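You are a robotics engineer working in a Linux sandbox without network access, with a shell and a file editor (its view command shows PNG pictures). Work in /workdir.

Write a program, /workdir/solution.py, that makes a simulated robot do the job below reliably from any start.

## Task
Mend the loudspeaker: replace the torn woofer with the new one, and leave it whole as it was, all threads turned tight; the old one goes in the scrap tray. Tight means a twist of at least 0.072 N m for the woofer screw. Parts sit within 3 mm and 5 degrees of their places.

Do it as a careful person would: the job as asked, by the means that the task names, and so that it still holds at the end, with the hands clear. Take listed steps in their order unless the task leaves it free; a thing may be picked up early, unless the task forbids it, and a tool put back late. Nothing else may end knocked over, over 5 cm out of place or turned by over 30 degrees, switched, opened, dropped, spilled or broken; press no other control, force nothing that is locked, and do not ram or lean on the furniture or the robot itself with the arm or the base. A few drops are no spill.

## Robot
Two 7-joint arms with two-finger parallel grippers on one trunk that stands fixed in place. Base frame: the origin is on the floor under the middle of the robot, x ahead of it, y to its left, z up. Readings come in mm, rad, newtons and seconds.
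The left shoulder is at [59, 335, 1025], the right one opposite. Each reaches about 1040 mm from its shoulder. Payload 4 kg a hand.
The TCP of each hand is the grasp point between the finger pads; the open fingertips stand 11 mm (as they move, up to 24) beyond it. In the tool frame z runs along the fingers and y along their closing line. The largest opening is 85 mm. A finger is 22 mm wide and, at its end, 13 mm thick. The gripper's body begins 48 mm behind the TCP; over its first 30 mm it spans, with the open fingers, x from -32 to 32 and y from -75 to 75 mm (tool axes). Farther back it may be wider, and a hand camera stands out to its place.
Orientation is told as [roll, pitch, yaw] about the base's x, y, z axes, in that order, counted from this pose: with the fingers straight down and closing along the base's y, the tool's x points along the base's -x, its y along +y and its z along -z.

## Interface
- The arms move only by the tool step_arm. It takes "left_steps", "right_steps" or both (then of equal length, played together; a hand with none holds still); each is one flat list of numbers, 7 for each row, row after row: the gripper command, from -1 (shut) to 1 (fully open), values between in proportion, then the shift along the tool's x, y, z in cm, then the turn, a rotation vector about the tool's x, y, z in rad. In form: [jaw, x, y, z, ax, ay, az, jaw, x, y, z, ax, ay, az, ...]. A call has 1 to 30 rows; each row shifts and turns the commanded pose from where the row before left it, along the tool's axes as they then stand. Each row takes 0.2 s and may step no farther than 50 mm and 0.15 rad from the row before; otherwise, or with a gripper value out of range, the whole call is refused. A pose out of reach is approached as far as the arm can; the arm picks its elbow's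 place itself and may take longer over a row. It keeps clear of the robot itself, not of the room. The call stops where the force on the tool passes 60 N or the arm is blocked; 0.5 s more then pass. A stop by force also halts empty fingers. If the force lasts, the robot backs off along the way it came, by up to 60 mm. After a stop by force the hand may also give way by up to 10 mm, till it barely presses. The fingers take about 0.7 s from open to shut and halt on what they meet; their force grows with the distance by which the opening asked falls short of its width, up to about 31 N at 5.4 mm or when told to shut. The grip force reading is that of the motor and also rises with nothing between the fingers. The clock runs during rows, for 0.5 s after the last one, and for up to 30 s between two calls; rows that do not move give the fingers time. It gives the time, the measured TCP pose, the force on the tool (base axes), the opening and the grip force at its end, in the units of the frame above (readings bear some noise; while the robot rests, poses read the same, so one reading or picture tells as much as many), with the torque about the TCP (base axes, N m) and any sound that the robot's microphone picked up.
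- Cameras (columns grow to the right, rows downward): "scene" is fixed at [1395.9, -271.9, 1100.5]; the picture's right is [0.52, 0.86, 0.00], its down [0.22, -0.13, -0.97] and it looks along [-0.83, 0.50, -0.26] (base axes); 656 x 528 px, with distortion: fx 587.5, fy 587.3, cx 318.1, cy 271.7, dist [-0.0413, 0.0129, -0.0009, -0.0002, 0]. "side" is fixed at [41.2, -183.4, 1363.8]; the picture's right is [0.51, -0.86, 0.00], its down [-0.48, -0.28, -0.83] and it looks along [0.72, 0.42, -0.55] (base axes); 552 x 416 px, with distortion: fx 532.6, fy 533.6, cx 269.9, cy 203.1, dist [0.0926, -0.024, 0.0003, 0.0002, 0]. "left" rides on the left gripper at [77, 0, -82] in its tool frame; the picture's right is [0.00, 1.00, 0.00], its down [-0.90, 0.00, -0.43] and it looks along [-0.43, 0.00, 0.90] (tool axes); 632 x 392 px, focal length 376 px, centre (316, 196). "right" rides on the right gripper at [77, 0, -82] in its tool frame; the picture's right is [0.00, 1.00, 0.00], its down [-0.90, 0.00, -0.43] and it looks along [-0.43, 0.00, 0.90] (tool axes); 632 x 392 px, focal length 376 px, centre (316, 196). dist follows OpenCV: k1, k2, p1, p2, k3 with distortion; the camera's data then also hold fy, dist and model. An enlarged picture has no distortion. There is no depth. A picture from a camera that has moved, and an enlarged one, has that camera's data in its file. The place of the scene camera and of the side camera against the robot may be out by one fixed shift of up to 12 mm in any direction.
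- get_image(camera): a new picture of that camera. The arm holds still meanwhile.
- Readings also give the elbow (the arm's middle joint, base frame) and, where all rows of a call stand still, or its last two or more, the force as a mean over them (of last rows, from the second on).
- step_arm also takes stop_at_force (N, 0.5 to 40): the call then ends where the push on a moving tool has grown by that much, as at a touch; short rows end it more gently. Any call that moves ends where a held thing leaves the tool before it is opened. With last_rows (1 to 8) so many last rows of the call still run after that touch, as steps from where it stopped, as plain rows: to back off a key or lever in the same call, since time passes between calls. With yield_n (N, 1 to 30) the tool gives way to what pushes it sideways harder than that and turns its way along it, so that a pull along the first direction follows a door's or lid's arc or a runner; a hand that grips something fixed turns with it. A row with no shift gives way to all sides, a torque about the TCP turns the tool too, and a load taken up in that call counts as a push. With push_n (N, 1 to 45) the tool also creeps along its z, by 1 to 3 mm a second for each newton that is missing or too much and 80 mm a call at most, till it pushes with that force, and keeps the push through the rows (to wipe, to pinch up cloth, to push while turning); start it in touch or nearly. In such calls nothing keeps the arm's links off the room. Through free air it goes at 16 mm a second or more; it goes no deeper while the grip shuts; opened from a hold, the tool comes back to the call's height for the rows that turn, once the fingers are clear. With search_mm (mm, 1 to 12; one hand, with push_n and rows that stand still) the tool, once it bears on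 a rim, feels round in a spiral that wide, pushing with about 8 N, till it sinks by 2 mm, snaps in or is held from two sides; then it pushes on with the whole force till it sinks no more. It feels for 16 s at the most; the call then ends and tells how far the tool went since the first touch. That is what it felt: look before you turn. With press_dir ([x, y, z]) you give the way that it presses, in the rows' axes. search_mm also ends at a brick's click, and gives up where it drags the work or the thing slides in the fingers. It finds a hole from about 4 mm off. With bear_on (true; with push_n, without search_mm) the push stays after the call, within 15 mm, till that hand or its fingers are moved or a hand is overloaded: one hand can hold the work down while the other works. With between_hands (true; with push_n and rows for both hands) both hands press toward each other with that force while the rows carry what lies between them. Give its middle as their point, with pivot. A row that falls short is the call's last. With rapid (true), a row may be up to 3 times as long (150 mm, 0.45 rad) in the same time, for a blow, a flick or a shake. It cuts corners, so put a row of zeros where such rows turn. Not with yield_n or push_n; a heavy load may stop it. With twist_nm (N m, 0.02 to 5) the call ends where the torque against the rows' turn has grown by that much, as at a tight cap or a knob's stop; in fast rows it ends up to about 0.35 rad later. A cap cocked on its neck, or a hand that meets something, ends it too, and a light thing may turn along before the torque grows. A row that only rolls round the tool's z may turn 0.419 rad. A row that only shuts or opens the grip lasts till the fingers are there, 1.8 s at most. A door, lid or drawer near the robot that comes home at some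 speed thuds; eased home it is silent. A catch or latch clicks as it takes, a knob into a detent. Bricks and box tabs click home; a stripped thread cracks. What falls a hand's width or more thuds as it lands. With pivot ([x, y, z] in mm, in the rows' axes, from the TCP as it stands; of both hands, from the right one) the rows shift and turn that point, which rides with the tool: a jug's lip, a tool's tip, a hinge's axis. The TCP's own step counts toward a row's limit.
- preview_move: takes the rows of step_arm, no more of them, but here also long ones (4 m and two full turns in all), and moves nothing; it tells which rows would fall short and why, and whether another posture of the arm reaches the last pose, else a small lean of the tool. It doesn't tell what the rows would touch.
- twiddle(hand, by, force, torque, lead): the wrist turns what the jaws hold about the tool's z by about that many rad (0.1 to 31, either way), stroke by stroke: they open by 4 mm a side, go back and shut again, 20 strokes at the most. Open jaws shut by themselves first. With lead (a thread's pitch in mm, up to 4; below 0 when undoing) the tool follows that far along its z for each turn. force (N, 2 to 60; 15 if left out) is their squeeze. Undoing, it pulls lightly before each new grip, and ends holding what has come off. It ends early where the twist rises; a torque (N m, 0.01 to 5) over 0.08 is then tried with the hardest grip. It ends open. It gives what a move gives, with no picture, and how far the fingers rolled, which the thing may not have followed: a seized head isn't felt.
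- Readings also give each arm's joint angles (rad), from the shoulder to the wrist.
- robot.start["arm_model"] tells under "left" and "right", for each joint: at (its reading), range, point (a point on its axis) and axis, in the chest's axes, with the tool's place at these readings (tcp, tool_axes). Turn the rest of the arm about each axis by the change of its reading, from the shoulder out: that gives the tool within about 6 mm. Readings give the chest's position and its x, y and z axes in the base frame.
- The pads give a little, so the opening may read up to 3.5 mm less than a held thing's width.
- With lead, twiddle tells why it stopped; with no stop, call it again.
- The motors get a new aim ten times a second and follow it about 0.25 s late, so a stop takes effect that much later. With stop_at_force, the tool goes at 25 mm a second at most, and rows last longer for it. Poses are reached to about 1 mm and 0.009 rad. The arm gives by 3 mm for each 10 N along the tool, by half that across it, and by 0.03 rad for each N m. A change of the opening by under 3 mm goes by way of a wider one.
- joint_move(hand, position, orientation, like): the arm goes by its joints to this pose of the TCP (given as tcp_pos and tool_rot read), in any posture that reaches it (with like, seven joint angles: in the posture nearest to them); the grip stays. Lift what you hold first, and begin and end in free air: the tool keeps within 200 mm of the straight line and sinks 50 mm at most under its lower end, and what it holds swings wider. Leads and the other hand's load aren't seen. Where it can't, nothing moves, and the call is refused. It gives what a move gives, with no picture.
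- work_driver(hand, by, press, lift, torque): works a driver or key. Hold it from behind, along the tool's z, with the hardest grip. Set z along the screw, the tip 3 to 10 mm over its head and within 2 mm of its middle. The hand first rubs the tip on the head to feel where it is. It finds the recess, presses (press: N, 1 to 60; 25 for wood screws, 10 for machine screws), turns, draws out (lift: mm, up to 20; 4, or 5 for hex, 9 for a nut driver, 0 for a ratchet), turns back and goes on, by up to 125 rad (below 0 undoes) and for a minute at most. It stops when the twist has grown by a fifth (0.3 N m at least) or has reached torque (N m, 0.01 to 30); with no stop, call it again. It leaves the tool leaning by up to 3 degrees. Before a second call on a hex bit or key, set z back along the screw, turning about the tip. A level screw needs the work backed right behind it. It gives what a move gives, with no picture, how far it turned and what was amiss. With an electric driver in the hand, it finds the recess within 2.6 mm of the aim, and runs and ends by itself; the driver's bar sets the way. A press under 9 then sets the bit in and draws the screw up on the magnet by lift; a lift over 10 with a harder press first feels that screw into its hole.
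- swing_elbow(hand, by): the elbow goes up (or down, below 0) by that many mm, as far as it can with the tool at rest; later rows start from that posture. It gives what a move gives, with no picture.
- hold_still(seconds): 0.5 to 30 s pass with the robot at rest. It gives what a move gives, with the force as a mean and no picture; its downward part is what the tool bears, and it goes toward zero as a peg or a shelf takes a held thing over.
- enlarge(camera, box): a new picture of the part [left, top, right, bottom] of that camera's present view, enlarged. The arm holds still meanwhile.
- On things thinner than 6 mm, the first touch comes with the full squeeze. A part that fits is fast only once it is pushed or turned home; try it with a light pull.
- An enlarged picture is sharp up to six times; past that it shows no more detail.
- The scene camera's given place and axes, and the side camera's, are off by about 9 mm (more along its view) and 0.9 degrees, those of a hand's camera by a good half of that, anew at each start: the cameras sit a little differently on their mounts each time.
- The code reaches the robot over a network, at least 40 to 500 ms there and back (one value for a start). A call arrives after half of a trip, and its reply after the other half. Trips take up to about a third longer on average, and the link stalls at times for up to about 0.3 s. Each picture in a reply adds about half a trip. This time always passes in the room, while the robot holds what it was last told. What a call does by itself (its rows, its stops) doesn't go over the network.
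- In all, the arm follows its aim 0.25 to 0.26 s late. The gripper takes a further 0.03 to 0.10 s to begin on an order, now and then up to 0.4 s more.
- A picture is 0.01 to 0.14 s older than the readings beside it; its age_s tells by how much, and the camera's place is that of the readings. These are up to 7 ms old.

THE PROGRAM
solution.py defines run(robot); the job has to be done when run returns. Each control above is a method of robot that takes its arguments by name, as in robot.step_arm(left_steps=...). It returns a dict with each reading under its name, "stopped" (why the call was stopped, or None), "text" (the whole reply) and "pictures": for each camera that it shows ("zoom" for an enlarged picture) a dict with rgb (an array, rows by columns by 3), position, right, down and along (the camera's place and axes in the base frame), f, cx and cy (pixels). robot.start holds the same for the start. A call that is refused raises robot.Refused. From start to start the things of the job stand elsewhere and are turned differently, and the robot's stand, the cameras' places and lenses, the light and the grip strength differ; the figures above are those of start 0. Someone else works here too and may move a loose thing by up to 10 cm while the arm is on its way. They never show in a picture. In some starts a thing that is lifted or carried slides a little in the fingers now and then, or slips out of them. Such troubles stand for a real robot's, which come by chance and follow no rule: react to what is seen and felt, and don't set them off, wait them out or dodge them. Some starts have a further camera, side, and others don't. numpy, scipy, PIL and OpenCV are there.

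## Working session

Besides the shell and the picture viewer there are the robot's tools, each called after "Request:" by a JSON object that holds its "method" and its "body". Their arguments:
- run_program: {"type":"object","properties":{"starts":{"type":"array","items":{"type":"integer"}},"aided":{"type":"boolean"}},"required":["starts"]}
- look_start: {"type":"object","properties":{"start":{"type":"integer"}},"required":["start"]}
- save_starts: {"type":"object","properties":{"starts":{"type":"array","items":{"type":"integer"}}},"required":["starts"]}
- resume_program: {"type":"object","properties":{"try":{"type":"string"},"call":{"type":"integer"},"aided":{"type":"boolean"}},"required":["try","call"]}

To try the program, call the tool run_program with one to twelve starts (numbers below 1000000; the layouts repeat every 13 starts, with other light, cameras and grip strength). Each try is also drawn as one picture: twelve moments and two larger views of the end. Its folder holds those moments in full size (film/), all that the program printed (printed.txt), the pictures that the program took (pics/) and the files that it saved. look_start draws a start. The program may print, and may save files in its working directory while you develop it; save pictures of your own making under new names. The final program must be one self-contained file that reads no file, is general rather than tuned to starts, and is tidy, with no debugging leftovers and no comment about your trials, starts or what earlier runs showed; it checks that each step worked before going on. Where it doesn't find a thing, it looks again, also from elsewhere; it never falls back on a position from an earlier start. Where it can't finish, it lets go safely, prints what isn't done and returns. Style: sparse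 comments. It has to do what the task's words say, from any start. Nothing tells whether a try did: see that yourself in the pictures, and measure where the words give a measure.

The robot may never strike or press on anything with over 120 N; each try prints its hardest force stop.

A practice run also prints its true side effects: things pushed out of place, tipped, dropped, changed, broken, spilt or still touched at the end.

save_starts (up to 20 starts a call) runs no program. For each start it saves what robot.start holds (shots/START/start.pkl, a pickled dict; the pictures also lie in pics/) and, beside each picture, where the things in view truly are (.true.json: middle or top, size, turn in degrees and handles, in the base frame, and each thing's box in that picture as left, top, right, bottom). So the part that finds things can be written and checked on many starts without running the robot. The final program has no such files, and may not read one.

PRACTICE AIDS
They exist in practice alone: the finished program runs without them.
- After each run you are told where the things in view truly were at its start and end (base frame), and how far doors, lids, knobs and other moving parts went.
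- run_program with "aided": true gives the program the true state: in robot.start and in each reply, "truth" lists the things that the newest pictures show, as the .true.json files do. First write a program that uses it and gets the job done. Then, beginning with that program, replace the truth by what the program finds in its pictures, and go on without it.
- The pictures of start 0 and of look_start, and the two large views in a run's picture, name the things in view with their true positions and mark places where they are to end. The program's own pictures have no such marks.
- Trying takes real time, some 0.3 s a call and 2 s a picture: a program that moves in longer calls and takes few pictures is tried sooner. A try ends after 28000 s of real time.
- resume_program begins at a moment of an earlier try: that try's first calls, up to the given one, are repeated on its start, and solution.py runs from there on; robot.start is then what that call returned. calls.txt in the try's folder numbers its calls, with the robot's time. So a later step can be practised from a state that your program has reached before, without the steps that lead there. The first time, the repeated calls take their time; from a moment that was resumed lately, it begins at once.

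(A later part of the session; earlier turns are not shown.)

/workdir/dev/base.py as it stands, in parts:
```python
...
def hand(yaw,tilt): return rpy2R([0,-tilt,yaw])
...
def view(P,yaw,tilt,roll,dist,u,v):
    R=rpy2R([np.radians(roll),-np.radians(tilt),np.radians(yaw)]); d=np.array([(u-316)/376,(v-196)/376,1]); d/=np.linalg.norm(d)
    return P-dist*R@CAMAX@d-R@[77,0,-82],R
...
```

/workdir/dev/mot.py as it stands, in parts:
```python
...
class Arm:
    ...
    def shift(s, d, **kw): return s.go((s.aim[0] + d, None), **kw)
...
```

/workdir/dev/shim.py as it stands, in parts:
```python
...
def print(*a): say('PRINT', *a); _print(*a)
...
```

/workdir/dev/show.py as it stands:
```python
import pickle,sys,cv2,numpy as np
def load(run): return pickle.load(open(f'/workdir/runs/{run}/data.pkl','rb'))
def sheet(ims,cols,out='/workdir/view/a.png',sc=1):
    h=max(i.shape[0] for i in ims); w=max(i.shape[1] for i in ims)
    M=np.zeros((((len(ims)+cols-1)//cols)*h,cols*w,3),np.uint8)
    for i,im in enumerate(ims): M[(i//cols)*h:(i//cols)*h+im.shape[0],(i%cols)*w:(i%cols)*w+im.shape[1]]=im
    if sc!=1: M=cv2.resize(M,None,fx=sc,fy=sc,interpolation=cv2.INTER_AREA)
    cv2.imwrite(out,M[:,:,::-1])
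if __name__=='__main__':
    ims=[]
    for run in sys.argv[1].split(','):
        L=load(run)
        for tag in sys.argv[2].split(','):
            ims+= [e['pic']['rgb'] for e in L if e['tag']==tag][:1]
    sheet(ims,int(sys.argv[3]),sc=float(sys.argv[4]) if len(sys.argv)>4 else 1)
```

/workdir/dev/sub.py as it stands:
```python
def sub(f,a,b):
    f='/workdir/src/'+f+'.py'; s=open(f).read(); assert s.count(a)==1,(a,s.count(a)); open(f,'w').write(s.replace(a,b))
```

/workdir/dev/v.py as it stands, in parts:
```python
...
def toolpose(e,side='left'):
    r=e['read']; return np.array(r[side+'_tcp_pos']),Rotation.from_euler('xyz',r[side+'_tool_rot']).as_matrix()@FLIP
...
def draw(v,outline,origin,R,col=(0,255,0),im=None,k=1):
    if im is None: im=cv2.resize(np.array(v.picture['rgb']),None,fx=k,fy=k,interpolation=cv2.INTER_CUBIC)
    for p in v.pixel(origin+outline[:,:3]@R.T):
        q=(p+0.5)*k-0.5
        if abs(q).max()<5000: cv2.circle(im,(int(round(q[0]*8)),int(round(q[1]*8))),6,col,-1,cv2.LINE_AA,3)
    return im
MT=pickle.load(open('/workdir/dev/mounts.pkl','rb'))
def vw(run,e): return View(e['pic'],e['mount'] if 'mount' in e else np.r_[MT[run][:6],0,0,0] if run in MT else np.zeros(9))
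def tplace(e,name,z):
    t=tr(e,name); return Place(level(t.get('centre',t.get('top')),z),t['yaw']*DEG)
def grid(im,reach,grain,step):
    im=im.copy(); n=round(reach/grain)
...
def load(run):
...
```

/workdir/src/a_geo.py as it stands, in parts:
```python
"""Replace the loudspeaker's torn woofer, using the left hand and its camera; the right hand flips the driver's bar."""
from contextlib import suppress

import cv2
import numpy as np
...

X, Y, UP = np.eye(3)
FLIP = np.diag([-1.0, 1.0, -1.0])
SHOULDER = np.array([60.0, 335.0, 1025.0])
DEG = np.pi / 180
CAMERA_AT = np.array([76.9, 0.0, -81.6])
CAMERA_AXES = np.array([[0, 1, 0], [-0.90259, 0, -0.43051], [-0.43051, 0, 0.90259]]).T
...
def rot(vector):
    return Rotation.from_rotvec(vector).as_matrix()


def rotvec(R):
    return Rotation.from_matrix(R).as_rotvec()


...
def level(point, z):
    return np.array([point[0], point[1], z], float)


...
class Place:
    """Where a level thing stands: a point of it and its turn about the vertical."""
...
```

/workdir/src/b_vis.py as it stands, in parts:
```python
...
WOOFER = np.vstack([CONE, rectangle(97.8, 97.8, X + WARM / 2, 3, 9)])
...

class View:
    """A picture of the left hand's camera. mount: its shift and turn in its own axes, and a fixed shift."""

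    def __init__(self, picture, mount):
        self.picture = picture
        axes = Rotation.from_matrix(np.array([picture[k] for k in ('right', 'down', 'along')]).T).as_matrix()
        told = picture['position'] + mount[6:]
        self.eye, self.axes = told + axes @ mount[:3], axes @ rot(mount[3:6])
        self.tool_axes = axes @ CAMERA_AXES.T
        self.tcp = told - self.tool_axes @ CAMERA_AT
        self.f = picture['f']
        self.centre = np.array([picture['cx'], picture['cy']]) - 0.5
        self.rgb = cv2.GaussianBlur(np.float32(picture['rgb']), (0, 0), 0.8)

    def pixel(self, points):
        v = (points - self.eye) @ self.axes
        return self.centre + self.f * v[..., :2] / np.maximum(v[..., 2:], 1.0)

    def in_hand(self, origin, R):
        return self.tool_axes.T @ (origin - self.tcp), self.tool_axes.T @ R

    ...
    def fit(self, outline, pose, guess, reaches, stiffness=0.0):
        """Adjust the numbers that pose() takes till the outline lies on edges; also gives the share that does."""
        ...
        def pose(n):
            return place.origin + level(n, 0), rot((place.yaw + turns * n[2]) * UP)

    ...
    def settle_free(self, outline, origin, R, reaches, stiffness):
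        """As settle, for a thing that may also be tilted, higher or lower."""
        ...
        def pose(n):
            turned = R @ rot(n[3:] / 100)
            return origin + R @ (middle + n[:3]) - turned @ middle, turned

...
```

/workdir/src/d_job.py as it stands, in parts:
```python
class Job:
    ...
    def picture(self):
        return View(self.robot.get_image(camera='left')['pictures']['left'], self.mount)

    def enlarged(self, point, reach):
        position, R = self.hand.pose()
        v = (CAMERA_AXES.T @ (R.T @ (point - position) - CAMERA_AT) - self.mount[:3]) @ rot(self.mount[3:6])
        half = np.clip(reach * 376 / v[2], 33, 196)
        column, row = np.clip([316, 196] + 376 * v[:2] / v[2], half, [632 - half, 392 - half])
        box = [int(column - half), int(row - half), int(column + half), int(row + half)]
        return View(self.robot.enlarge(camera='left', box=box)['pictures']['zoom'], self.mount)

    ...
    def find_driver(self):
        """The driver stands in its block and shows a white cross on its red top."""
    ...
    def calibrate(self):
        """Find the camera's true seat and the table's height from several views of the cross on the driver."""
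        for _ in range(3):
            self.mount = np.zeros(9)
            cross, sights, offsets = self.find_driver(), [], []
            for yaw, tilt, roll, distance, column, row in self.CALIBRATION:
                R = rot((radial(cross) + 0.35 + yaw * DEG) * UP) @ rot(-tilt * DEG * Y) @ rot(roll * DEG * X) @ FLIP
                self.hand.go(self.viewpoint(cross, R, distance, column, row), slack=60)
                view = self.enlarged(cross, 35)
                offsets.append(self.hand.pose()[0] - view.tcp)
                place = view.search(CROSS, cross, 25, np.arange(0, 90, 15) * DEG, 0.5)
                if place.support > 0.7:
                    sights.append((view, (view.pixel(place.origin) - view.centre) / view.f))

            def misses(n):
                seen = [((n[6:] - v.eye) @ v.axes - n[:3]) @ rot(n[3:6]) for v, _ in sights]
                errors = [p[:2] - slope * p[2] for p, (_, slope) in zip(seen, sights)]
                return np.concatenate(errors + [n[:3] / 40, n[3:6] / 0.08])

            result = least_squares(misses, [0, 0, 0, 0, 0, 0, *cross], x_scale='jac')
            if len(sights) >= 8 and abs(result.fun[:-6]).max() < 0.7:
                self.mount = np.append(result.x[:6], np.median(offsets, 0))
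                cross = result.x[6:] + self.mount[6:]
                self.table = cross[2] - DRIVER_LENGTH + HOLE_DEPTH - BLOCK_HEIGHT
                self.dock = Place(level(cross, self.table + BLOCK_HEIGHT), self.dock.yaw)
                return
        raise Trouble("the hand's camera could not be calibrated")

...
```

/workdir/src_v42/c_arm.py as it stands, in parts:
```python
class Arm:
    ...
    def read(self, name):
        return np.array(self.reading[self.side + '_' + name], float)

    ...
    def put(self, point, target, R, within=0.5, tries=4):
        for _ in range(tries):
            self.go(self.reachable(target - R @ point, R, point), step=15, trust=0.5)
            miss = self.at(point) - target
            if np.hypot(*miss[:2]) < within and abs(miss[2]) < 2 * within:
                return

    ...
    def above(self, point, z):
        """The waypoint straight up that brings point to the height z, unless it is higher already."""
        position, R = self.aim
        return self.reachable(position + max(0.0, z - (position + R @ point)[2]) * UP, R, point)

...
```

View /workdir/view/a.png

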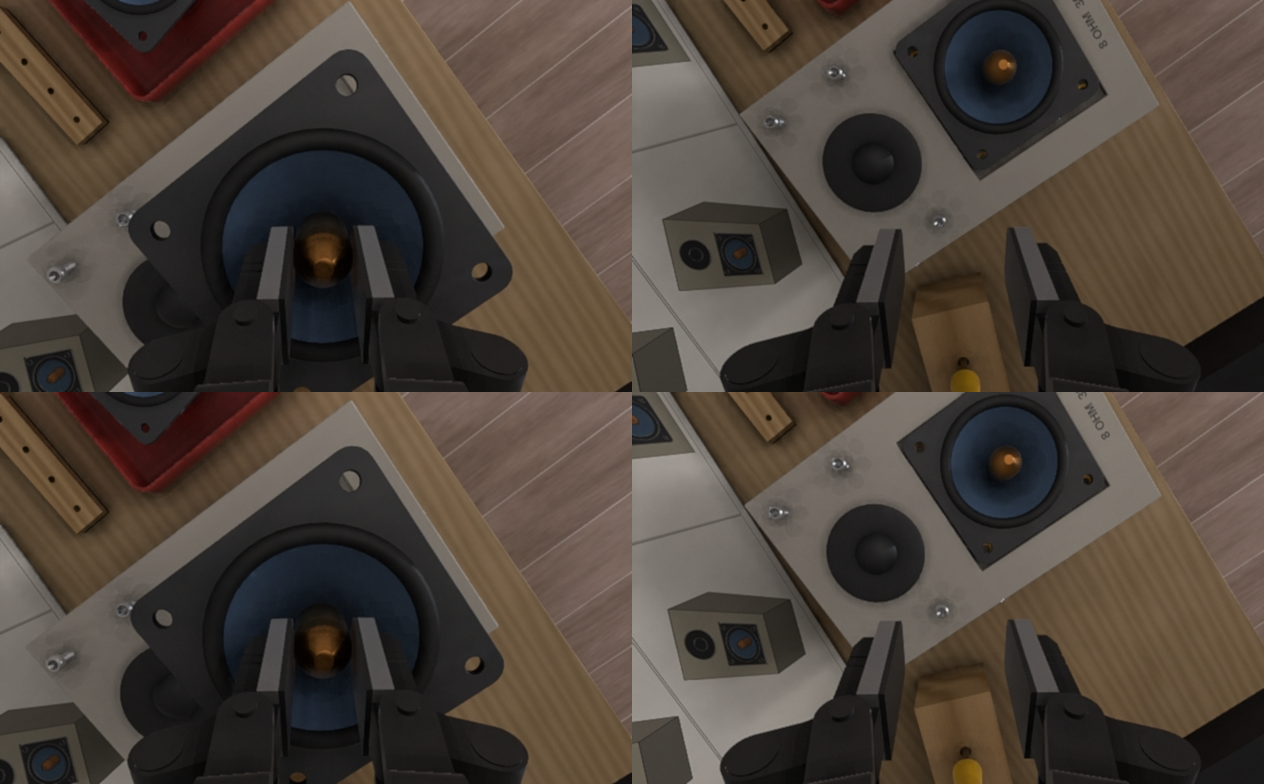

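```bash
cd /workdir && cat > /tmp/p1.py <<'E'
exec(open('/workdir/dev/v.py').read())
ims=[]
for run,held in (('045_start135',None),('045_start136',None)):
    L=load(run)
    e=[e for e in L if e['tag'].endswith('seat_woofer')][0]
    v=vw('',e)
    cab=Place(*e['cabinet'])
    p,R=toolpose(e)
    o=p+R@[0,0,24]; Q=cab.R
    o1,R1,s=v.settle_free(WOOFER,o,Q,(5,1.5,0.7),0.05)
    print(run,v.in_hand(o1,R1)[0],R1[:2,2]/DEG,s, e['mount'][:3],e['mount'][3:6]*1e3, 'tcp diff',p-v.tcp)
    im=draw(v,WOOFER,o1,R1,k=2)
    ims.append(im[40:784,200:1100])
cv2.imwrite('/workdir/view/a.png',np.hstack(ims)[...,::-1])
E
python /tmp/p1.py; grep -h '# mount' runs/045_start*/log.txt
```

```text
045_start135 [-3.45  0.1  23.76] [ 0.34 -0.09] 0.6555555555555556 [-1.73  8.5   1.62] [ 0.95 -1.39 12.73] tcp diff [-3.14  1.5  -1.03]
045_start136 [-0.86  0.15 25.16] [-0.07 -0.24] 0.6555555555555556 [ 4.07 -4.07 -3.95] [ 4.83 -8.62  3.45] tcp diff [ 0.07 -0.31  0.26]
# mount [ 4.44 -3.9  -4.45 -1.88  2.91 -2.23  0.21  0.43  0.03] table 739.68
# mount [  1.78  -5.51 -11.28   9.12   4.16  13.24   0.33  -0.32  -0.04] table 740.31
# mount [-0.35 -1.84  2.62  4.19  2.15 -5.67  0.1  -0.56  0.09] table 740.26
# mount [  0.05  -1.16  -3.52   9.21 -12.74   5.65   0.18  -0.24   0.04] table 740.26
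# mount [ 1.63 -0.33 -0.41  7.88 -0.07  0.59  0.4   0.35  0.05] table 739.96
# mount [ 3.74  1.44 -0.33  3.8  10.42  4.57 -0.13  0.38  0.1 ] table 740.16
# mount [ 3.59 -0.13  4.8   0.36 -7.01 -9.    0.17  0.65  0.08] table 740.44
# mount [ 7.18 -0.92  4.06  2.09 -0.31  9.46  0.23 -0.24 -0.11] table 739.90
# mount [-3.56  1.39  6.53  3.29 -9.43 -6.28 -0.37 -0.28  0.13] table 740.23
# mount [ 2.93 -7.35  0.27 -7.19  3.19 -8.02  0.35  0.19  0.14] table 739.59
# mount [-1.73  8.5   1.62  0.95 -1.39 12.73  0.23  0.08  1.47] table 741.11
# mount [ 4.07 -4.07 -3.95  4.83 -8.62  3.45 -0.   -0.43 -0.01] table 740.45
```

View /workdir/view/a.png

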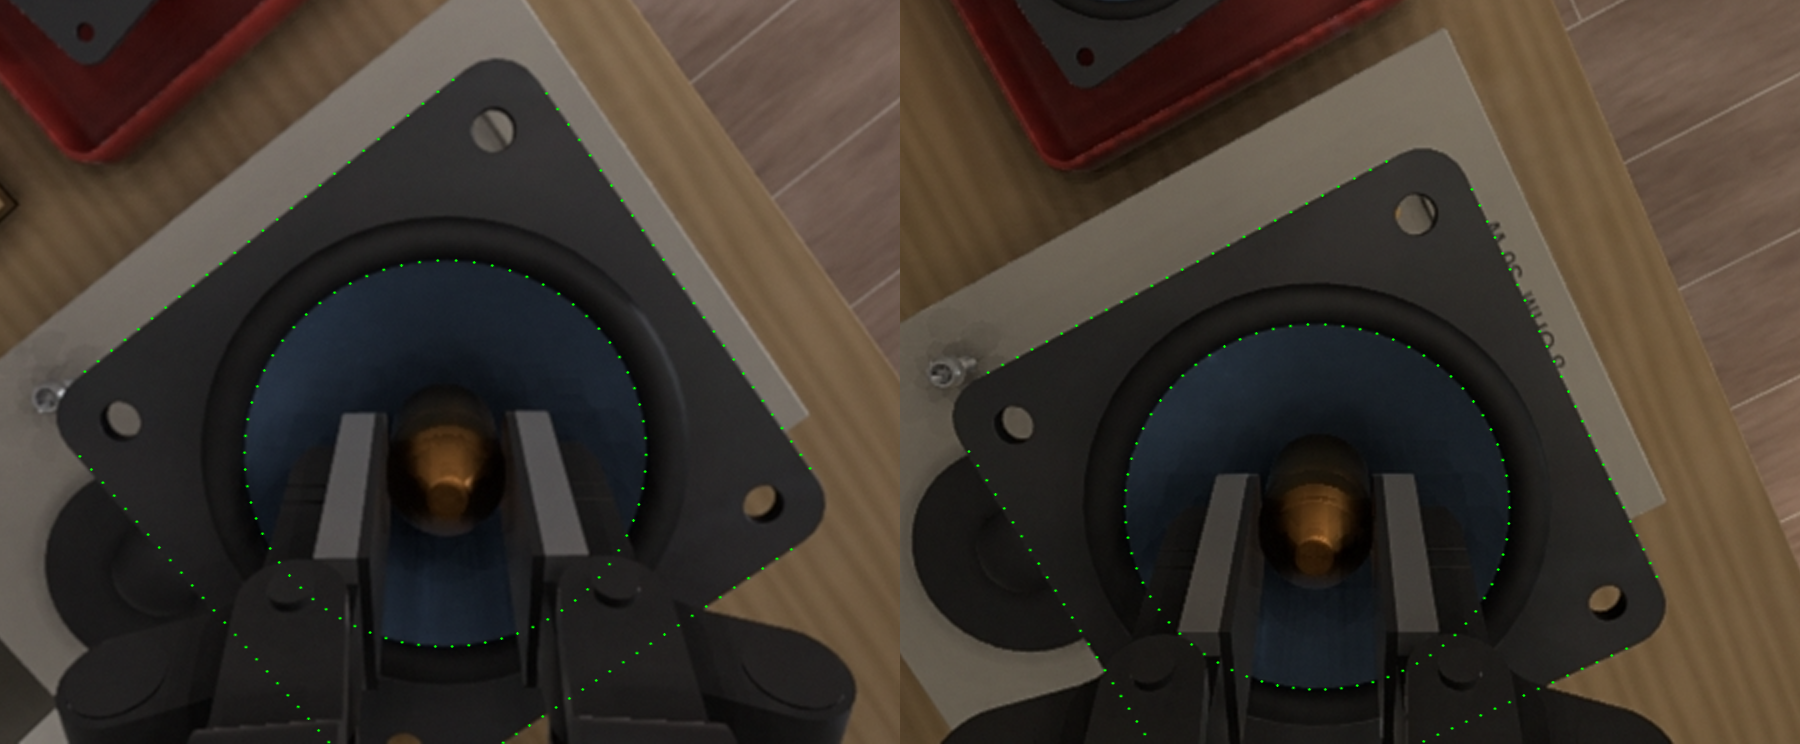

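```bash
cd /workdir && cat > /tmp/p2.py <<'E'
exec(open('/workdir/dev/v.py').read())
import os
for d in sorted(glob.glob('/workdir/runs/045_start*')+glob.glob('/workdir/runs/037_start*')+glob.glob('/workdir/runs/034_start*')):
    run=os.path.basename(d)
    if not os.path.exists(d+'/data.pkl'): continue
    out=[]
    with open(d+'/data.pkl','rb') as f:
        while True:
            try: e=pickle.load(f)
            except EOFError: break
            out.append(e)
    A=[];b=[];ax=[];fs=set()
    for e in out:
        p,R=toolpose(e); pic=e['pic']
        A.append(np.hstack([R,np.eye(3)])); b.append(np.array(pic['position'])-p)
        ax.append(rotvec(CAMERA_AXES.T@R.T@np.array([pic[k] for k in ('right','down','along')]).T))
        if e['kind']=='get_image': fs.add((round(pic['f'],1),pic['cx'],pic['cy'],cv2.imdecode(pic['rgb'],1).shape[:2]) if len(fs)<1 else list(fs)[0])
    A=np.vstack(A); b=np.concatenate(b); x=np.linalg.lstsq(A,b,rcond=None)[0]
    print(run,x,'res %.2f'%np.std(A@x-b),np.median(ax,0)*1e3,fs)
E
python /tmp/p2.py
```

```text
034_start101 [ 76.91  -0.01 -81.37   0.09   0.45   0.23] res 0.25 [ 0.66 -0.45  0.46] {(376.0, 316.0, 196.0, (392, 632))}
034_start102 [ 76.92   0.03 -81.54  -0.15  -0.48   0.03] res 0.21 [ 0.53  0.35 -0.88] {(376.0, 316.0, 196.0, (392, 632))}
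034_start103 [ 76.88   0.05 -81.31   0.2    0.3    0.29] res 0.18 [ 1.2   0.   -0.49] {(376.0, 316.0, 196.0, (392, 632))}
034_start104 [ 76.89  -0.01 -81.52   0.16  -0.34  -0.02] res 0.22 [ 0.09  0.5  -0.94] {(376.0, 316.0, 196.0, (392, 632))}
034_start105 [ 77.46   0.02 -81.23  -0.46   0.05   0.08] res 0.18 [-0.44  0.51  0.18] {(376.0, 316.0, 196.0, (392, 632))}
034_start106 [ 76.94   0.   -81.44  -0.14  -0.44   0.11] res 0.17 [-0.58 -0.2   0.26] {(376.0, 316.0, 196.0, (392, 632))}
034_start107 [ 76.88   0.03 -81.47   0.17   0.29   0.01] res 0.23 [ 0.4   0.55 -0.87] {(376.0, 316.0, 196.0, (392, 632))}
034_start108 [ 76.94  -0.03 -81.51   0.2   -0.49   0.04] res 0.18 [0.23 0.25 0.16] {(376.0, 316.0, 196.0, (392, 632))}
034_start109 [ 76.91  -0.05 -81.43   0.32   0.12   0.05] res 0.19 [0.02 0.28 1.06] {(376.0, 316.0, 196.0, (392, 632))}
034_start110 [ 76.95  -0.   -81.45  -0.32  -0.13   0.09] res 0.22 [ 0.58 -1.39  1.11] {(376.0, 316.0, 196.0, (392, 632))}
034_start111 [ 76.91  -0.   -81.69   0.22   0.4   -0.1 ] res 0.24 [-0.54 -0.62  0.61] {(376.0, 316.0, 196.0, (392, 632))}
034_start112 [ 76.89   0.02 -81.5   -0.35  -0.07   0.03] res 0.17 [-1.4  -1.06  0.96] {(376.0, 316.0, 196.0, (392, 632))}
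037_start113 [ 76.91  -0.03 -81.44   0.05  -0.4    0.16] res 0.22 [ 0.13  0.45 -1.21] {(376.0, 316.0, 196.0, (392, 632))}
037_start114 [ 76.95   0.04 -81.34  -0.29   0.43   0.17] res 0.19 [ 0.06 -0.38  0.47] {(376.0, 316.0, 196.0, (392, 632))}
037_start115 [ 76.93  -0.01 -81.34   0.11  -0.4    0.21] res 0.20 [-0.39  0.15 -0.2 ] {(376.0, 316.0, 196.0, (392, 632))}
037_start116 [ 76.89   0.07 -81.45   0.32  -0.44   0.17] res 0.20 [-0.24 -0.53  0.4 ] {(376.0, 316.0, 196.0, (392, 632))}
037_start117 [ 76.86   0.03 -81.51  -0.32  -0.42   0.  ] res 0.24 [ 0.44 -0.39  0.02] {(376.0, 316.0, 196.0, (392, 632))}
037_start118 [ 76.93   0.01 -81.46  -0.04   0.42   0.11] res 0.18 [ 0.47  0.51 -1.17] {(376.0, 316.0, 196.0, (392, 632))}
037_start119 [ 76.93  -0.04 -81.34  -0.31   0.45   0.17] res 0.20 [ 0.44  0.76 -0.75] {(376.0, 316.0, 196.0, (392, 632))}
037_start120 [ 76.91   0.   -81.44   0.21   0.39   0.04] res 0.18 [ 0.05 -0.06  0.35] {(376.0, 316.0, 196.0, (392, 632))}
037_start121 [ 76.88  -0.03 -81.47  -0.12  -0.45   0.06] res 0.18 [ 0.79 -0.45  0.35] {(376.0, 316.0, 196.0, (392, 632))}
037_start122 [ 76.9   -0.02 -81.45   0.03   0.51   0.08] res 0.19 [ 0.25  1.12 -1.38] {(376.0, 316.0, 196.0, (392, 632))}
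037_start123 [ 76.85   0.02 -81.46   0.14   0.36   0.03] res 0.18 [-0.2  -0.45  0.79] {(376.0, 316.0, 196.0, (392, 632))}
037_start124 [ 76.89  -0.01 -81.45  -0.51   0.15   0.09] res 0.16 [ 1.49  1.03 -0.4 ] {(376.0, 316.0, 196.0, (392, 632))}
045_start125 [ 76.94  -0.04 -81.43  -0.27  -0.39   0.11] res 0.19 [-0.11  0.17  0.01] {(376.0, 316.0, 196.0, (392, 632))}
045_start126 [ 76.92   0.04 -81.41  -0.38   0.12   0.14] res 0.21 [-0.46 -0.16  0.95] {(376.0, 316.0, 196.0, (392, 632))}
045_start127 [ 76.9   -0.01 -81.5   -0.13   0.44   0.04] res 0.18 [ 0.   -0.73  1.26] {(376.0, 316.0, 196.0, (392, 632))}
045_start128 [ 76.98   0.01 -81.45  -0.29   0.07   0.05] res 0.26 [ 0.1  -0.48  1.03] {(376.0, 316.0, 196.0, (392, 632))}
045_start129 [ 76.93   0.04 -81.42  -0.27  -0.41   0.09] res 0.22 [ 0.44 -0.43  0.24] {(376.0, 316.0, 196.0, (392, 632))}
045_start130 [ 76.89   0.   -81.4    0.19  -0.44   0.16] res 0.18 [ 0.46 -0.37  0.79] {(376.0, 316.0, 196.0, (392, 632))}
045_start131 [ 76.93  -0.06 -81.35  -0.19  -0.33   0.23] res 0.24 [ 0.28 -0.69  0.33] {(376.0, 316.0, 196.0, (392, 632))}
045_start132 [ 76.97  -0.   -81.35  -0.29   0.2    0.18] res 0.22 [ 0.36 -0.1   0.19] {(376.0, 316.0, 196.0, (392, 632))}
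045_start133 [ 76.93  -0.01 -81.33   0.38   0.25   0.18] res 0.17 [ 0.32  0.65 -0.7 ] {(376.0, 316.0, 196.0, (392, 632))}
045_start134 [ 76.9   -0.02 -81.47  -0.16  -0.44   0.04] res 0.23 [1.48 0.43 0.14] {(376.0, 316.0, 196.0, (392, 632))}
045_start135 [ 79.57  -0.01 -80.18   0.46   0.26   0.11] res 0.20 [ 0.62 -1.08  1.4 ] {(376.0, 316.0, 196.0, (392, 632))}
045_start136 [ 76.86  -0.02 -81.39  -0.07   0.39   0.09] res 0.16 [-0.12  0.16  0.24] {(376.0, 316.0, 196.0, (392, 632))}
```

Request:
{"method": "save_starts", "body": {"starts": [5000,5001,5002,5003,5004,5005,5006,5007,5008,5009,5010,5011,5012,5013,5014,5015,5016,5017,5018,5019]}}

```text
shots/5000: start.pkl, pics/000_scene.true.json, pics/000_right.true.json, pics/000_left.true.json, pics/000_side.true.json
shots/5001: start.pkl, pics/000_scene.true.json, pics/000_right.true.json, pics/000_left.true.json, pics/000_side.true.json
shots/5002: start.pkl, pics/000_scene.true.json, pics/000_right.true.json, pics/000_left.true.json, pics/000_side.true.json
shots/5003: start.pkl, pics/000_scene.true.json, pics/000_right.true.json, pics/000_left.true.json, pics/000_side.true.json
shots/5004: start.pkl, pics/000_scene.true.json, pics/000_right.true.json, pics/000_left.true.json, pics/000_side.true.json
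shots/5005: start.pkl, pics/000_scene.true.json, pics/000_right.true.json, pics/000_left.true.json, pics/000_side.true.json
shots/5006: start.pkl, pics/000_scene.true.json, pics/000_right.true.json, pics/000_left.true.json, pics/000_side.true.json
shots/5007: start.pkl, pics/000_scene.true.json, pics/000_right.true.json, pics/000_left.true.json, pics/000_side.true.json
shots/5008: start.pkl, pics/000_scene.true.json, pics/000_right.true.json, pics/000_left.true.json, pics/000_side.true.json
shots/5009: start.pkl, pics/000_scene.true.json, pics/000_right.true.json, pics/000_left.true.json, pics/000_side.true.json
shots/5010: start.pkl, pics/000_scene.true.json, pics/000_right.true.json, pics/000_left.true.json, pics/000_side.true.json
shots/5011: start.pkl, pics/000_scene.true.json, pics/000_right.true.json, pics/000_left.true.json, pics/000_side.true.json
shots/5012: start.pkl, pics/000_scene.true.json, pics/000_right.true.json, pics/000_left.true.json, pics/000_side.true.json
shots/5013: start.pkl, pics/000_scene.true.json, pics/000_right.true.json, pics/000_left.true.json, pics/000_side.true.json
shots/5014: start.pkl, pics/000_scene.true.json, pics/000_right.true.json, pics/000_left.true.json, pics/000_side.true.json
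shots/5015: start.pkl, pics/000_scene.true.json, pics/000_right.true.json, pics/000_left.true.json, pics/000_side.true.json
shots/5016: start.pkl, pics/000_scene.true.json, pics/000_right.true.json, pics/000_left.true.json, pics/000_side.true.json
shots/5017: start.pkl, pics/000_scene.true.json, pics/000_right.true.json, pics/000_left.true.json, pics/000_side.true.json
shots/5018: start.pkl, pics/000_scene.true.json, pics/000_right.true.json, pics/000_left.true.json, pics/000_side.true.json
shots/5019: start.pkl, pics/000_scene.true.json, pics/000_right.true.json, pics/000_left.true.json, pics/000_side.true.json
```

```bash
cd /workdir && cat > dev/cams.py <<'E'
exec(open('/workdir/dev/v.py').read())
import os
n=0
for d in sorted(glob.glob('/workdir/shots/*'),key=lambda d:int(os.path.basename(d))):
    s=pickle.load(open(d+'/start.pkl','rb')); pic=s['pictures']['left']; n+=1
    p=np.array(s['left_tcp_pos']); R=Rotation.from_euler('xyz',s['left_tool_rot']).as_matrix()@FLIP
    at=R.T@(np.array(pic['position'])-p); ax=rotvec(CAMERA_AXES.T@R.T@np.array([pic[k] for k in ('right','down','along')]).T)
    lens=(round(pic['f'],1),pic['cx'],pic['cy'],pic['rgb'].shape[:2])
    if np.linalg.norm(at-CAMERA_AT)>1.0 or np.linalg.norm(ax)>0.004 or lens!=(376.0,316.0,196.0,(392,632)) or 'dist' in pic: print(os.path.basename(d),at,ax*1e3,lens,pic.get('dist'))
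print(n,'starts',list(pic))
E
python dev/cams.py
```

```text
3 [ 78.5   0.3 -80.7] [ 0.64 -0.01  1.15] (376.0, 316.0, 196.0, (392, 632)) None
9 [ 79.34   0.5  -80.76] [ 0.   -0.61  0.33] (376.0, 316.0, 196.0, (392, 632)) None
33 starts ['position', 'right', 'down', 'along', 'f', 'cx', 'cy', 'age_s', 'rgb']
```

Request:
{"method": "save_starts", "body": {"starts": [5020,5021,5022,5023,5024,5025,5026,5027,5028,5029,5030,5031,5032,5033,5034,5035,5036,5037,5038,5039]}}

```text
shots/5020: start.pkl, pics/000_scene.true.json, pics/000_right.true.json, pics/000_left.true.json, pics/000_side.true.json
shots/5021: start.pkl, pics/000_scene.true.json, pics/000_right.true.json, pics/000_left.true.json, pics/000_side.true.json
shots/5022: start.pkl, pics/000_scene.true.json, pics/000_right.true.json, pics/000_left.true.json, pics/000_side.true.json
shots/5023: start.pkl, pics/000_scene.true.json, pics/000_right.true.json, pics/000_left.true.json, pics/000_side.true.json
shots/5024: start.pkl, pics/000_scene.true.json, pics/000_right.true.json, pics/000_left.true.json, pics/000_side.true.json
shots/5025: start.pkl, pics/000_scene.true.json, pics/000_right.true.json, pics/000_left.true.json, pics/000_side.true.json
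shots/5026: start.pkl, pics/000_scene.true.json, pics/000_right.true.json, pics/000_left.true.json, pics/000_side.true.json
shots/5027: start.pkl, pics/000_scene.true.json, pics/000_right.true.json, pics/000_left.true.json, pics/000_side.true.json
shots/5028: start.pkl, pics/000_scene.true.json, pics/000_right.true.json, pics/000_left.true.json, pics/000_side.true.json
shots/5029: start.pkl, pics/000_scene.true.json, pics/000_right.true.json, pics/000_left.true.json, pics/000_side.true.json
shots/5030: start.pkl, pics/000_scene.true.json, pics/000_right.true.json, pics/000_left.true.json, pics/000_side.true.json
shots/5031: start.pkl, pics/000_scene.true.json, pics/000_right.true.json, pics/000_left.true.json, pics/000_side.true.json
shots/5032: start.pkl, pics/000_scene.true.json, pics/000_right.true.json, pics/000_left.true.json, pics/000_side.true.json
shots/5033: start.pkl, pics/000_scene.true.json, pics/000_right.true.json, pics/000_left.true.json, pics/000_side.true.json
shots/5034: start.pkl, pics/000_scene.true.json, pics/000_right.true.json, pics/000_left.true.json, pics/000_side.true.json
shots/5035: start.pkl, pics/000_scene.true.json, pics/000_right.true.json, pics/000_left.true.json, pics/000_side.true.json
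shots/5036: start.pkl, pics/000_scene.true.json, pics/000_right.true.json, pics/000_left.true.json, pics/000_side.true.json
shots/5037: start.pkl, pics/000_scene.true.json, pics/000_right.true.json, pics/000_left.true.json, pics/000_side.true.json
shots/5038: start.pkl, pics/000_scene.true.json, pics/000_right.true.json, pics/000_left.true.json, pics/000_side.true.json
shots/5039: start.pkl, pics/000_scene.true.json, pics/000_right.true.json, pics/000_left.true.json, pics/000_side.true.json
```

Request:
{"method": "save_starts", "body": {"starts": [77040,177041,277042,377043,477044,577045,677046,777047,877048,977049,31050,131051,231052,331053,431054,531055,631056,731057,831058,931059]}}

```text
shots/77040: start.pkl, pics/000_scene.true.json, pics/000_right.true.json, pics/000_left.true.json, pics/000_side.true.json
shots/177041: start.pkl, pics/000_scene.true.json, pics/000_right.true.json, pics/000_left.true.json, pics/000_side.true.json
shots/277042: start.pkl, pics/000_scene.true.json, pics/000_right.true.json, pics/000_left.true.json, pics/000_side.true.json
shots/377043: start.pkl, pics/000_scene.true.json, pics/000_right.true.json, pics/000_left.true.json, pics/000_side.true.json
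shots/477044: start.pkl, pics/000_scene.true.json, pics/000_right.true.json, pics/000_left.true.json, pics/000_side.true.json
shots/577045: start.pkl, pics/000_scene.true.json, pics/000_right.true.json, pics/000_left.true.json, pics/000_side.true.json
shots/677046: start.pkl, pics/000_scene.true.json, pics/000_right.true.json, pics/000_left.true.json, pics/000_side.true.json
shots/777047: start.pkl, pics/000_scene.true.json, pics/000_right.true.json, pics/000_left.true.json, pics/000_side.true.json
shots/877048: start.pkl, pics/000_scene.true.json, pics/000_right.true.json, pics/000_left.true.json, pics/000_side.true.json
shots/977049: start.pkl, pics/000_scene.true.json, pics/000_right.true.json, pics/000_left.true.json, pics/000_side.true.json
shots/31050: start.pkl, pics/000_scene.true.json, pics/000_right.true.json, pics/000_left.true.json, pics/000_side.true.json
shots/131051: start.pkl, pics/000_scene.true.json, pics/000_right.true.json, pics/000_left.true.json, pics/000_side.true.json
shots/231052: start.pkl, pics/000_scene.true.json, pics/000_right.true.json, pics/000_left.true.json, pics/000_side.true.json
shots/331053: start.pkl, pics/000_scene.true.json, pics/000_right.true.json, pics/000_left.true.json, pics/000_side.true.json
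shots/431054: start.pkl, pics/000_scene.true.json, pics/000_right.true.json, pics/000_left.true.json, pics/000_side.true.json
shots/531055: start.pkl, pics/000_scene.true.json, pics/000_right.true.json, pics/000_left.true.json, pics/000_side.true.json
shots/631056: start.pkl, pics/000_scene.true.json, pics/000_right.true.json, pics/000_left.true.json, pics/000_side.true.json
shots/731057: start.pkl, pics/000_scene.true.json, pics/000_right.true.json, pics/000_left.true.json, pics/000_side.true.json
shots/831058: start.pkl, pics/000_scene.true.json, pics/000_right.true.json, pics/000_left.true.json, pics/000_side.true.json
shots/931059: start.pkl, pics/000_scene.true.json, pics/000_right.true.json, pics/000_left.true.json, pics/000_side.true.json
```

```bash
cd /workdir && python dev/cams.py; cat dev/sub.py; grep -n "mount" src/*.py dev/shim.py | cut -c1-170
```

```text
3 [ 78.5   0.3 -80.7] [ 0.64 -0.01  1.15] (376.0, 316.0, 196.0, (392, 632)) None
9 [ 79.34   0.5  -80.76] [ 0.   -0.61  0.33] (376.0, 316.0, 196.0, (392, 632)) None
5033 [ 75.2   0.  -76.8] [-0.12 -0.91  1.  ] (376.0, 316.0, 196.0, (392, 632)) None
231052 [ 77.    0.  -80.4] [-0.12 -1.15  0.43] (376.0, 316.0, 196.0, (392, 632)) None
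73 starts ['position', 'right', 'down', 'along', 'f', 'cx', 'cy', 'age_s', 'rgb']
def sub(f,a,b):
    f='/workdir/src/'+f+'.py'; s=open(f).read(); assert s.count(a)==1,(a,s.count(a)); open(f,'w').write(s.replace(a,b))
src/b_vis.py:70:    """A picture of the left hand's camera. mount: its shift and turn in its own axes, and a fixed shift."""
src/b_vis.py:72:    def __init__(self, picture, mount):
src/b_vis.py:75:        told = picture['position'] + mount[6:]
src/b_vis.py:76:        self.eye, self.axes = told + axes @ mount[:3], axes @ rot(mount[3:6])
src/d_job.py:13:        self.mount, self.table = np.zeros(9), 740.0
src/d_job.py:21:        return View(self.robot.get_image(camera='left')['pictures']['left'], self.mount)
src/d_job.py:25:        v = (CAMERA_AXES.T @ (R.T @ (point - position) - CAMERA_AT) - self.mount[:3]) @ rot(self.mount[3:6])
src/d_job.py:29:        return View(self.robot.enlarge(camera='left', box=box)['pictures']['zoom'], self.mount)
src/d_job.py:131:            self.mount = np.zeros(9)
src/d_job.py:149:                self.mount = np.append(result.x[:6], np.median(offsets, 0))
src/d_job.py:150:                cross = result.x[6:] + self.mount[6:]
dev/shim.py:56:                    pickle.dump(dict(n=_N[0], tag=tag, kind=name, pic=pic, truth=rep.get('truth'), mount=j.mount, table=j.table, cabinet=j.cabinet and (j.c
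dev/shim.py:86:_wrap(Job, 'calibrate', lambda j, r: say('# mount', j.mount * [1, 1, 1, 1e3, 1e3, 1e3, 1, 1, 1], 'table %.2f' % j.table))
```

```bash
cd /workdir && cp -r src src_v45 && python - <<'E'
exec(open('/workdir/dev/sub.py').read())
sub('b_vis','''class View:
    """A picture of the left hand's camera. mount: its shift and turn in its own axes, and a fixed shift."""

    def __init__(self, picture, mount):
        self.picture = picture
        axes = Rotation.from_matrix(np.array([picture[k] for k in ('right', 'down', 'along')]).T).as_matrix()
        told = picture['position'] + mount[6:]
        self.eye, self.axes = told + axes @ mount[:3], axes @ rot(mount[3:6])
        self.tool_axes = axes @ CAMERA_AXES.T
        self.tcp = told - self.tool_axes @ CAMERA_AT
''','''class Mount(NamedTuple):
    """How the left hand's camera sits."""
    seat: np.ndarray = CAMERA_AT  # its told place, in the tool's axes
    bias: np.ndarray = ZERO  # what the arm's readings add to its told places
    shift: np.ndarray = ZERO  # its true place and turn from the told ones, in its own axes
    turn: np.ndarray = ZERO


class View:
    """A picture of the left hand's camera."""

    def __init__(self, picture, mount):
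        axes = Rotation.from_matrix(np.array([picture[k] for k in ('right', 'down', 'along')]).T).as_matrix()
        told = picture['position'] + mount.bias
        self.eye, self.axes = told + axes @ mount.shift, axes @ rot(mount.turn)
        self.tool_axes = axes @ CAMERA_AXES.T
        self.tcp = told - self.tool_axes @ mount.seat
''')
sub('a_geo','from contextlib import suppress\n','from contextlib import suppress\nfrom typing import NamedTuple\n')
sub('a_geo','X, Y, UP = np.eye(3)\n','X, Y, UP = np.eye(3)\nZERO = np.zeros(3)\n')
sub('d_job','self.mount, self.table = np.zeros(9), 740.0','self.mount, self.table = Mount(), 740.0')
sub('d_job','''        position, R = self.hand.pose()
        v = (CAMERA_AXES.T @ (R.T @ (point - position) - CAMERA_AT) - self.mount[:3]) @ rot(self.mount[3:6])
        half = np.clip(reach * 376 / v[2], 33, 196)
        column, row = np.clip([316, 196] + 376 * v[:2] / v[2], half, [632 - half, 392 - half])
''','''        (position, R), mount, lens = self.hand.pose(), self.mount, self.robot.start['pictures']['left']
        v = (CAMERA_AXES.T @ (R.T @ (point - position) - mount.seat) - mount.shift) @ rot(mount.turn)
        size = np.array(lens['rgb'].shape[1::-1])
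        half = np.clip(reach * lens['f'] / v[2], 33, size.min() / 2)
        column, row = np.clip([lens['cx'], lens['cy']] + lens['f'] * v[:2] / v[2], half, size - half)
''')
sub('d_job','''            self.mount = np.zeros(9)
            cross, sights, offsets = self.find_driver(), [], []
''','''            self.mount = Mount()
            cross, sights, levers, gaps = self.find_driver(), [], [], []
''')
sub('d_job','''                offsets.append(self.hand.pose()[0] - view.tcp)
''','''                levers.append(np.c_[view.tool_axes, -X, -Y])
                gaps.append(view.eye - self.hand.pose()[0])
''')
sub('d_job','''                self.mount = np.append(result.x[:6], np.median(offsets, 0))
                cross = result.x[6:] + self.mount[6:]
''','''                told = least_squares(lambda n: np.ravel(levers @ n - gaps), [*CAMERA_AT, 0, 0], loss='soft_l1',
                                     f_scale=0.2).x
                self.mount = Mount(told[:3], level(told[3:], 0), result.x[:3], result.x[3:6])
                cross = result.x[6:] + self.mount.bias
''')
import re
for f in ('a_geo','b_vis','c_arm','d_job'):
    p='/workdir/src/%s.py'%f; s=open(p).read()
    for m in re.finditer(r'.*np.zeros\(3\).*',s): print(f,m[0].strip()[:120])
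E
grep -n "self.picture\b\|\.picture\[" src/*.py dev/*.py | grep -v "picture()" | head
```

```text
a_geo ZERO = np.zeros(3)
a_geo return ([np.zeros(3)] + rings)[:count]
b_vis ANY = np.zeros(3)
b_vis numbers, support = self.fit(outline, pose, np.zeros(3), reaches)
d_job arm.go(arm.above(np.zeros(3), 1130))
d_job hand.put(np.zeros(3), grip, R, 0.7, 3)
d_job helper.go(helper.above(np.zeros(3), 1000), self.HELPER_REST)
dev/v.py:17:    if im is None: im=cv2.resize(np.array(v.picture['rgb']),None,fx=k,fy=k,interpolation=cv2.INTER_CUBIC)
```

```bash
cd /workdir && python - <<'E'
exec(open('/workdir/dev/sub.py').read())
sub('a_geo','return ([np.zeros(3)] + rings)','return ([ZERO] + rings)')
sub('b_vis','ANY = np.zeros(3)','ANY = ZERO')
sub('b_vis','self.fit(outline, pose, np.zeros(3), reaches)','self.fit(outline, pose, ZERO, reaches)')
sub('d_job','arm.above(np.zeros(3), 1130)','arm.above(ZERO, 1130)')
sub('d_job','hand.put(np.zeros(3), grip','hand.put(ZERO, grip')
sub('d_job','helper.above(np.zeros(3), 1000)','helper.above(ZERO, 1000)')
s=open('/workdir/dev/shim.py').read()
s=s.replace("mount=j.mount,","mount=tuple(j.mount),").replace("j.mount * [1, 1, 1, 1e3, 1e3, 1e3, 1, 1, 1]","j.mount.seat, j.mount.bias, j.mount.shift, j.mount.turn * 1e3")
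open('/workdir/dev/shim.py','w').write(s)
s=open('/workdir/dev/v.py').read()
a=s.index('def vw('); b=s.index('def tplace')
s=s[:a]+'''def vw(run,e):
    m=e['mount'] if 'mount' in e else np.r_[MT[run][:6],0,0,0] if run in MT else np.zeros(9)
    v=View(e['pic'],Mount(*m) if len(m)==4 else Mount(CAMERA_AT,m[6:],m[:3],m[3:6])); v.picture=e['pic']; return v
'''+s[b:]
open('/workdir/dev/v.py','w').write(s)
E
cat > /tmp/p3.py <<'E'
exec(open('/workdir/dev/v.py').read())
import os
for d in sorted(glob.glob('/workdir/runs/045_start*'))+['/workdir/runs/034_start105']:
    out=[]
    with open(d+'/data.pkl','rb') as f:
        while len(out)<14:
            e=pickle.load(f); e['pic']['rgb']=cv2.imdecode(e['pic']['rgb'],1); out.append(e)
    levers,gaps=[],[]
    for e in out:
        if e['tag']=='calibrate':
            v=View(e['pic'],Mount()); levers.append(np.c_[v.tool_axes,-X,-Y]); gaps.append(v.eye-toolpose(e)[0])
    told = least_squares(lambda n: np.ravel(levers @ n - gaps), [*CAMERA_AT, 0, 0], loss='soft_l1',f_scale=0.2)
    print(os.path.basename(d),len(gaps),told.x,'%.2f'%abs(told.fun).max(),out[-1]['mount'][6:])
E
python /tmp/p3.py
```

```text
045_start125 9 [ 76.99  -0.1  -81.57   0.24   0.35] 0.42 [0.21 0.43 0.03]
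045_start126 9 [ 77.03  -0.13 -81.6    0.37  -0.34] 0.55 [ 0.33 -0.32 -0.04]
045_start127 9 [ 76.98  -0.04 -81.52   0.04  -0.54] 0.32 [ 0.1  -0.56  0.09]
045_start128 9 [ 76.97  -0.17 -81.53   0.27  -0.26] 0.57 [ 0.18 -0.24  0.04]
045_start129 9 [ 76.91   0.01 -81.56   0.44   0.41] 0.56 [0.4  0.35 0.05]
045_start130 9 [ 76.89   0.03 -81.53  -0.13   0.44] 0.40 [-0.13  0.38  0.1 ]
045_start131 9 [ 76.81  -0.16 -81.5    0.14   0.6 ] 0.66 [0.17 0.65 0.08]
045_start132 9 [ 76.95  -0.03 -81.67   0.24  -0.24] 0.89 [ 0.23 -0.24 -0.11]
045_start133 9 [ 76.89   0.13 -81.46  -0.41  -0.25] 0.40 [-0.37 -0.28  0.13]
045_start134 9 [ 76.97  -0.16 -81.48   0.34   0.28] 0.52 [0.35 0.19 0.14]
045_start135 9 [ 79.63  -0.06 -80.2   -0.49  -0.3 ] 0.47 [0.23 0.08 1.47]
045_start136 9 [ 76.85   0.02 -81.59  -0.02  -0.45] 0.43 [-0.   -0.43 -0.01]
034_start105 9 [ 77.44   0.13 -81.29   0.29  -0.21] 0.36 [0.39 0.   0.21]
```

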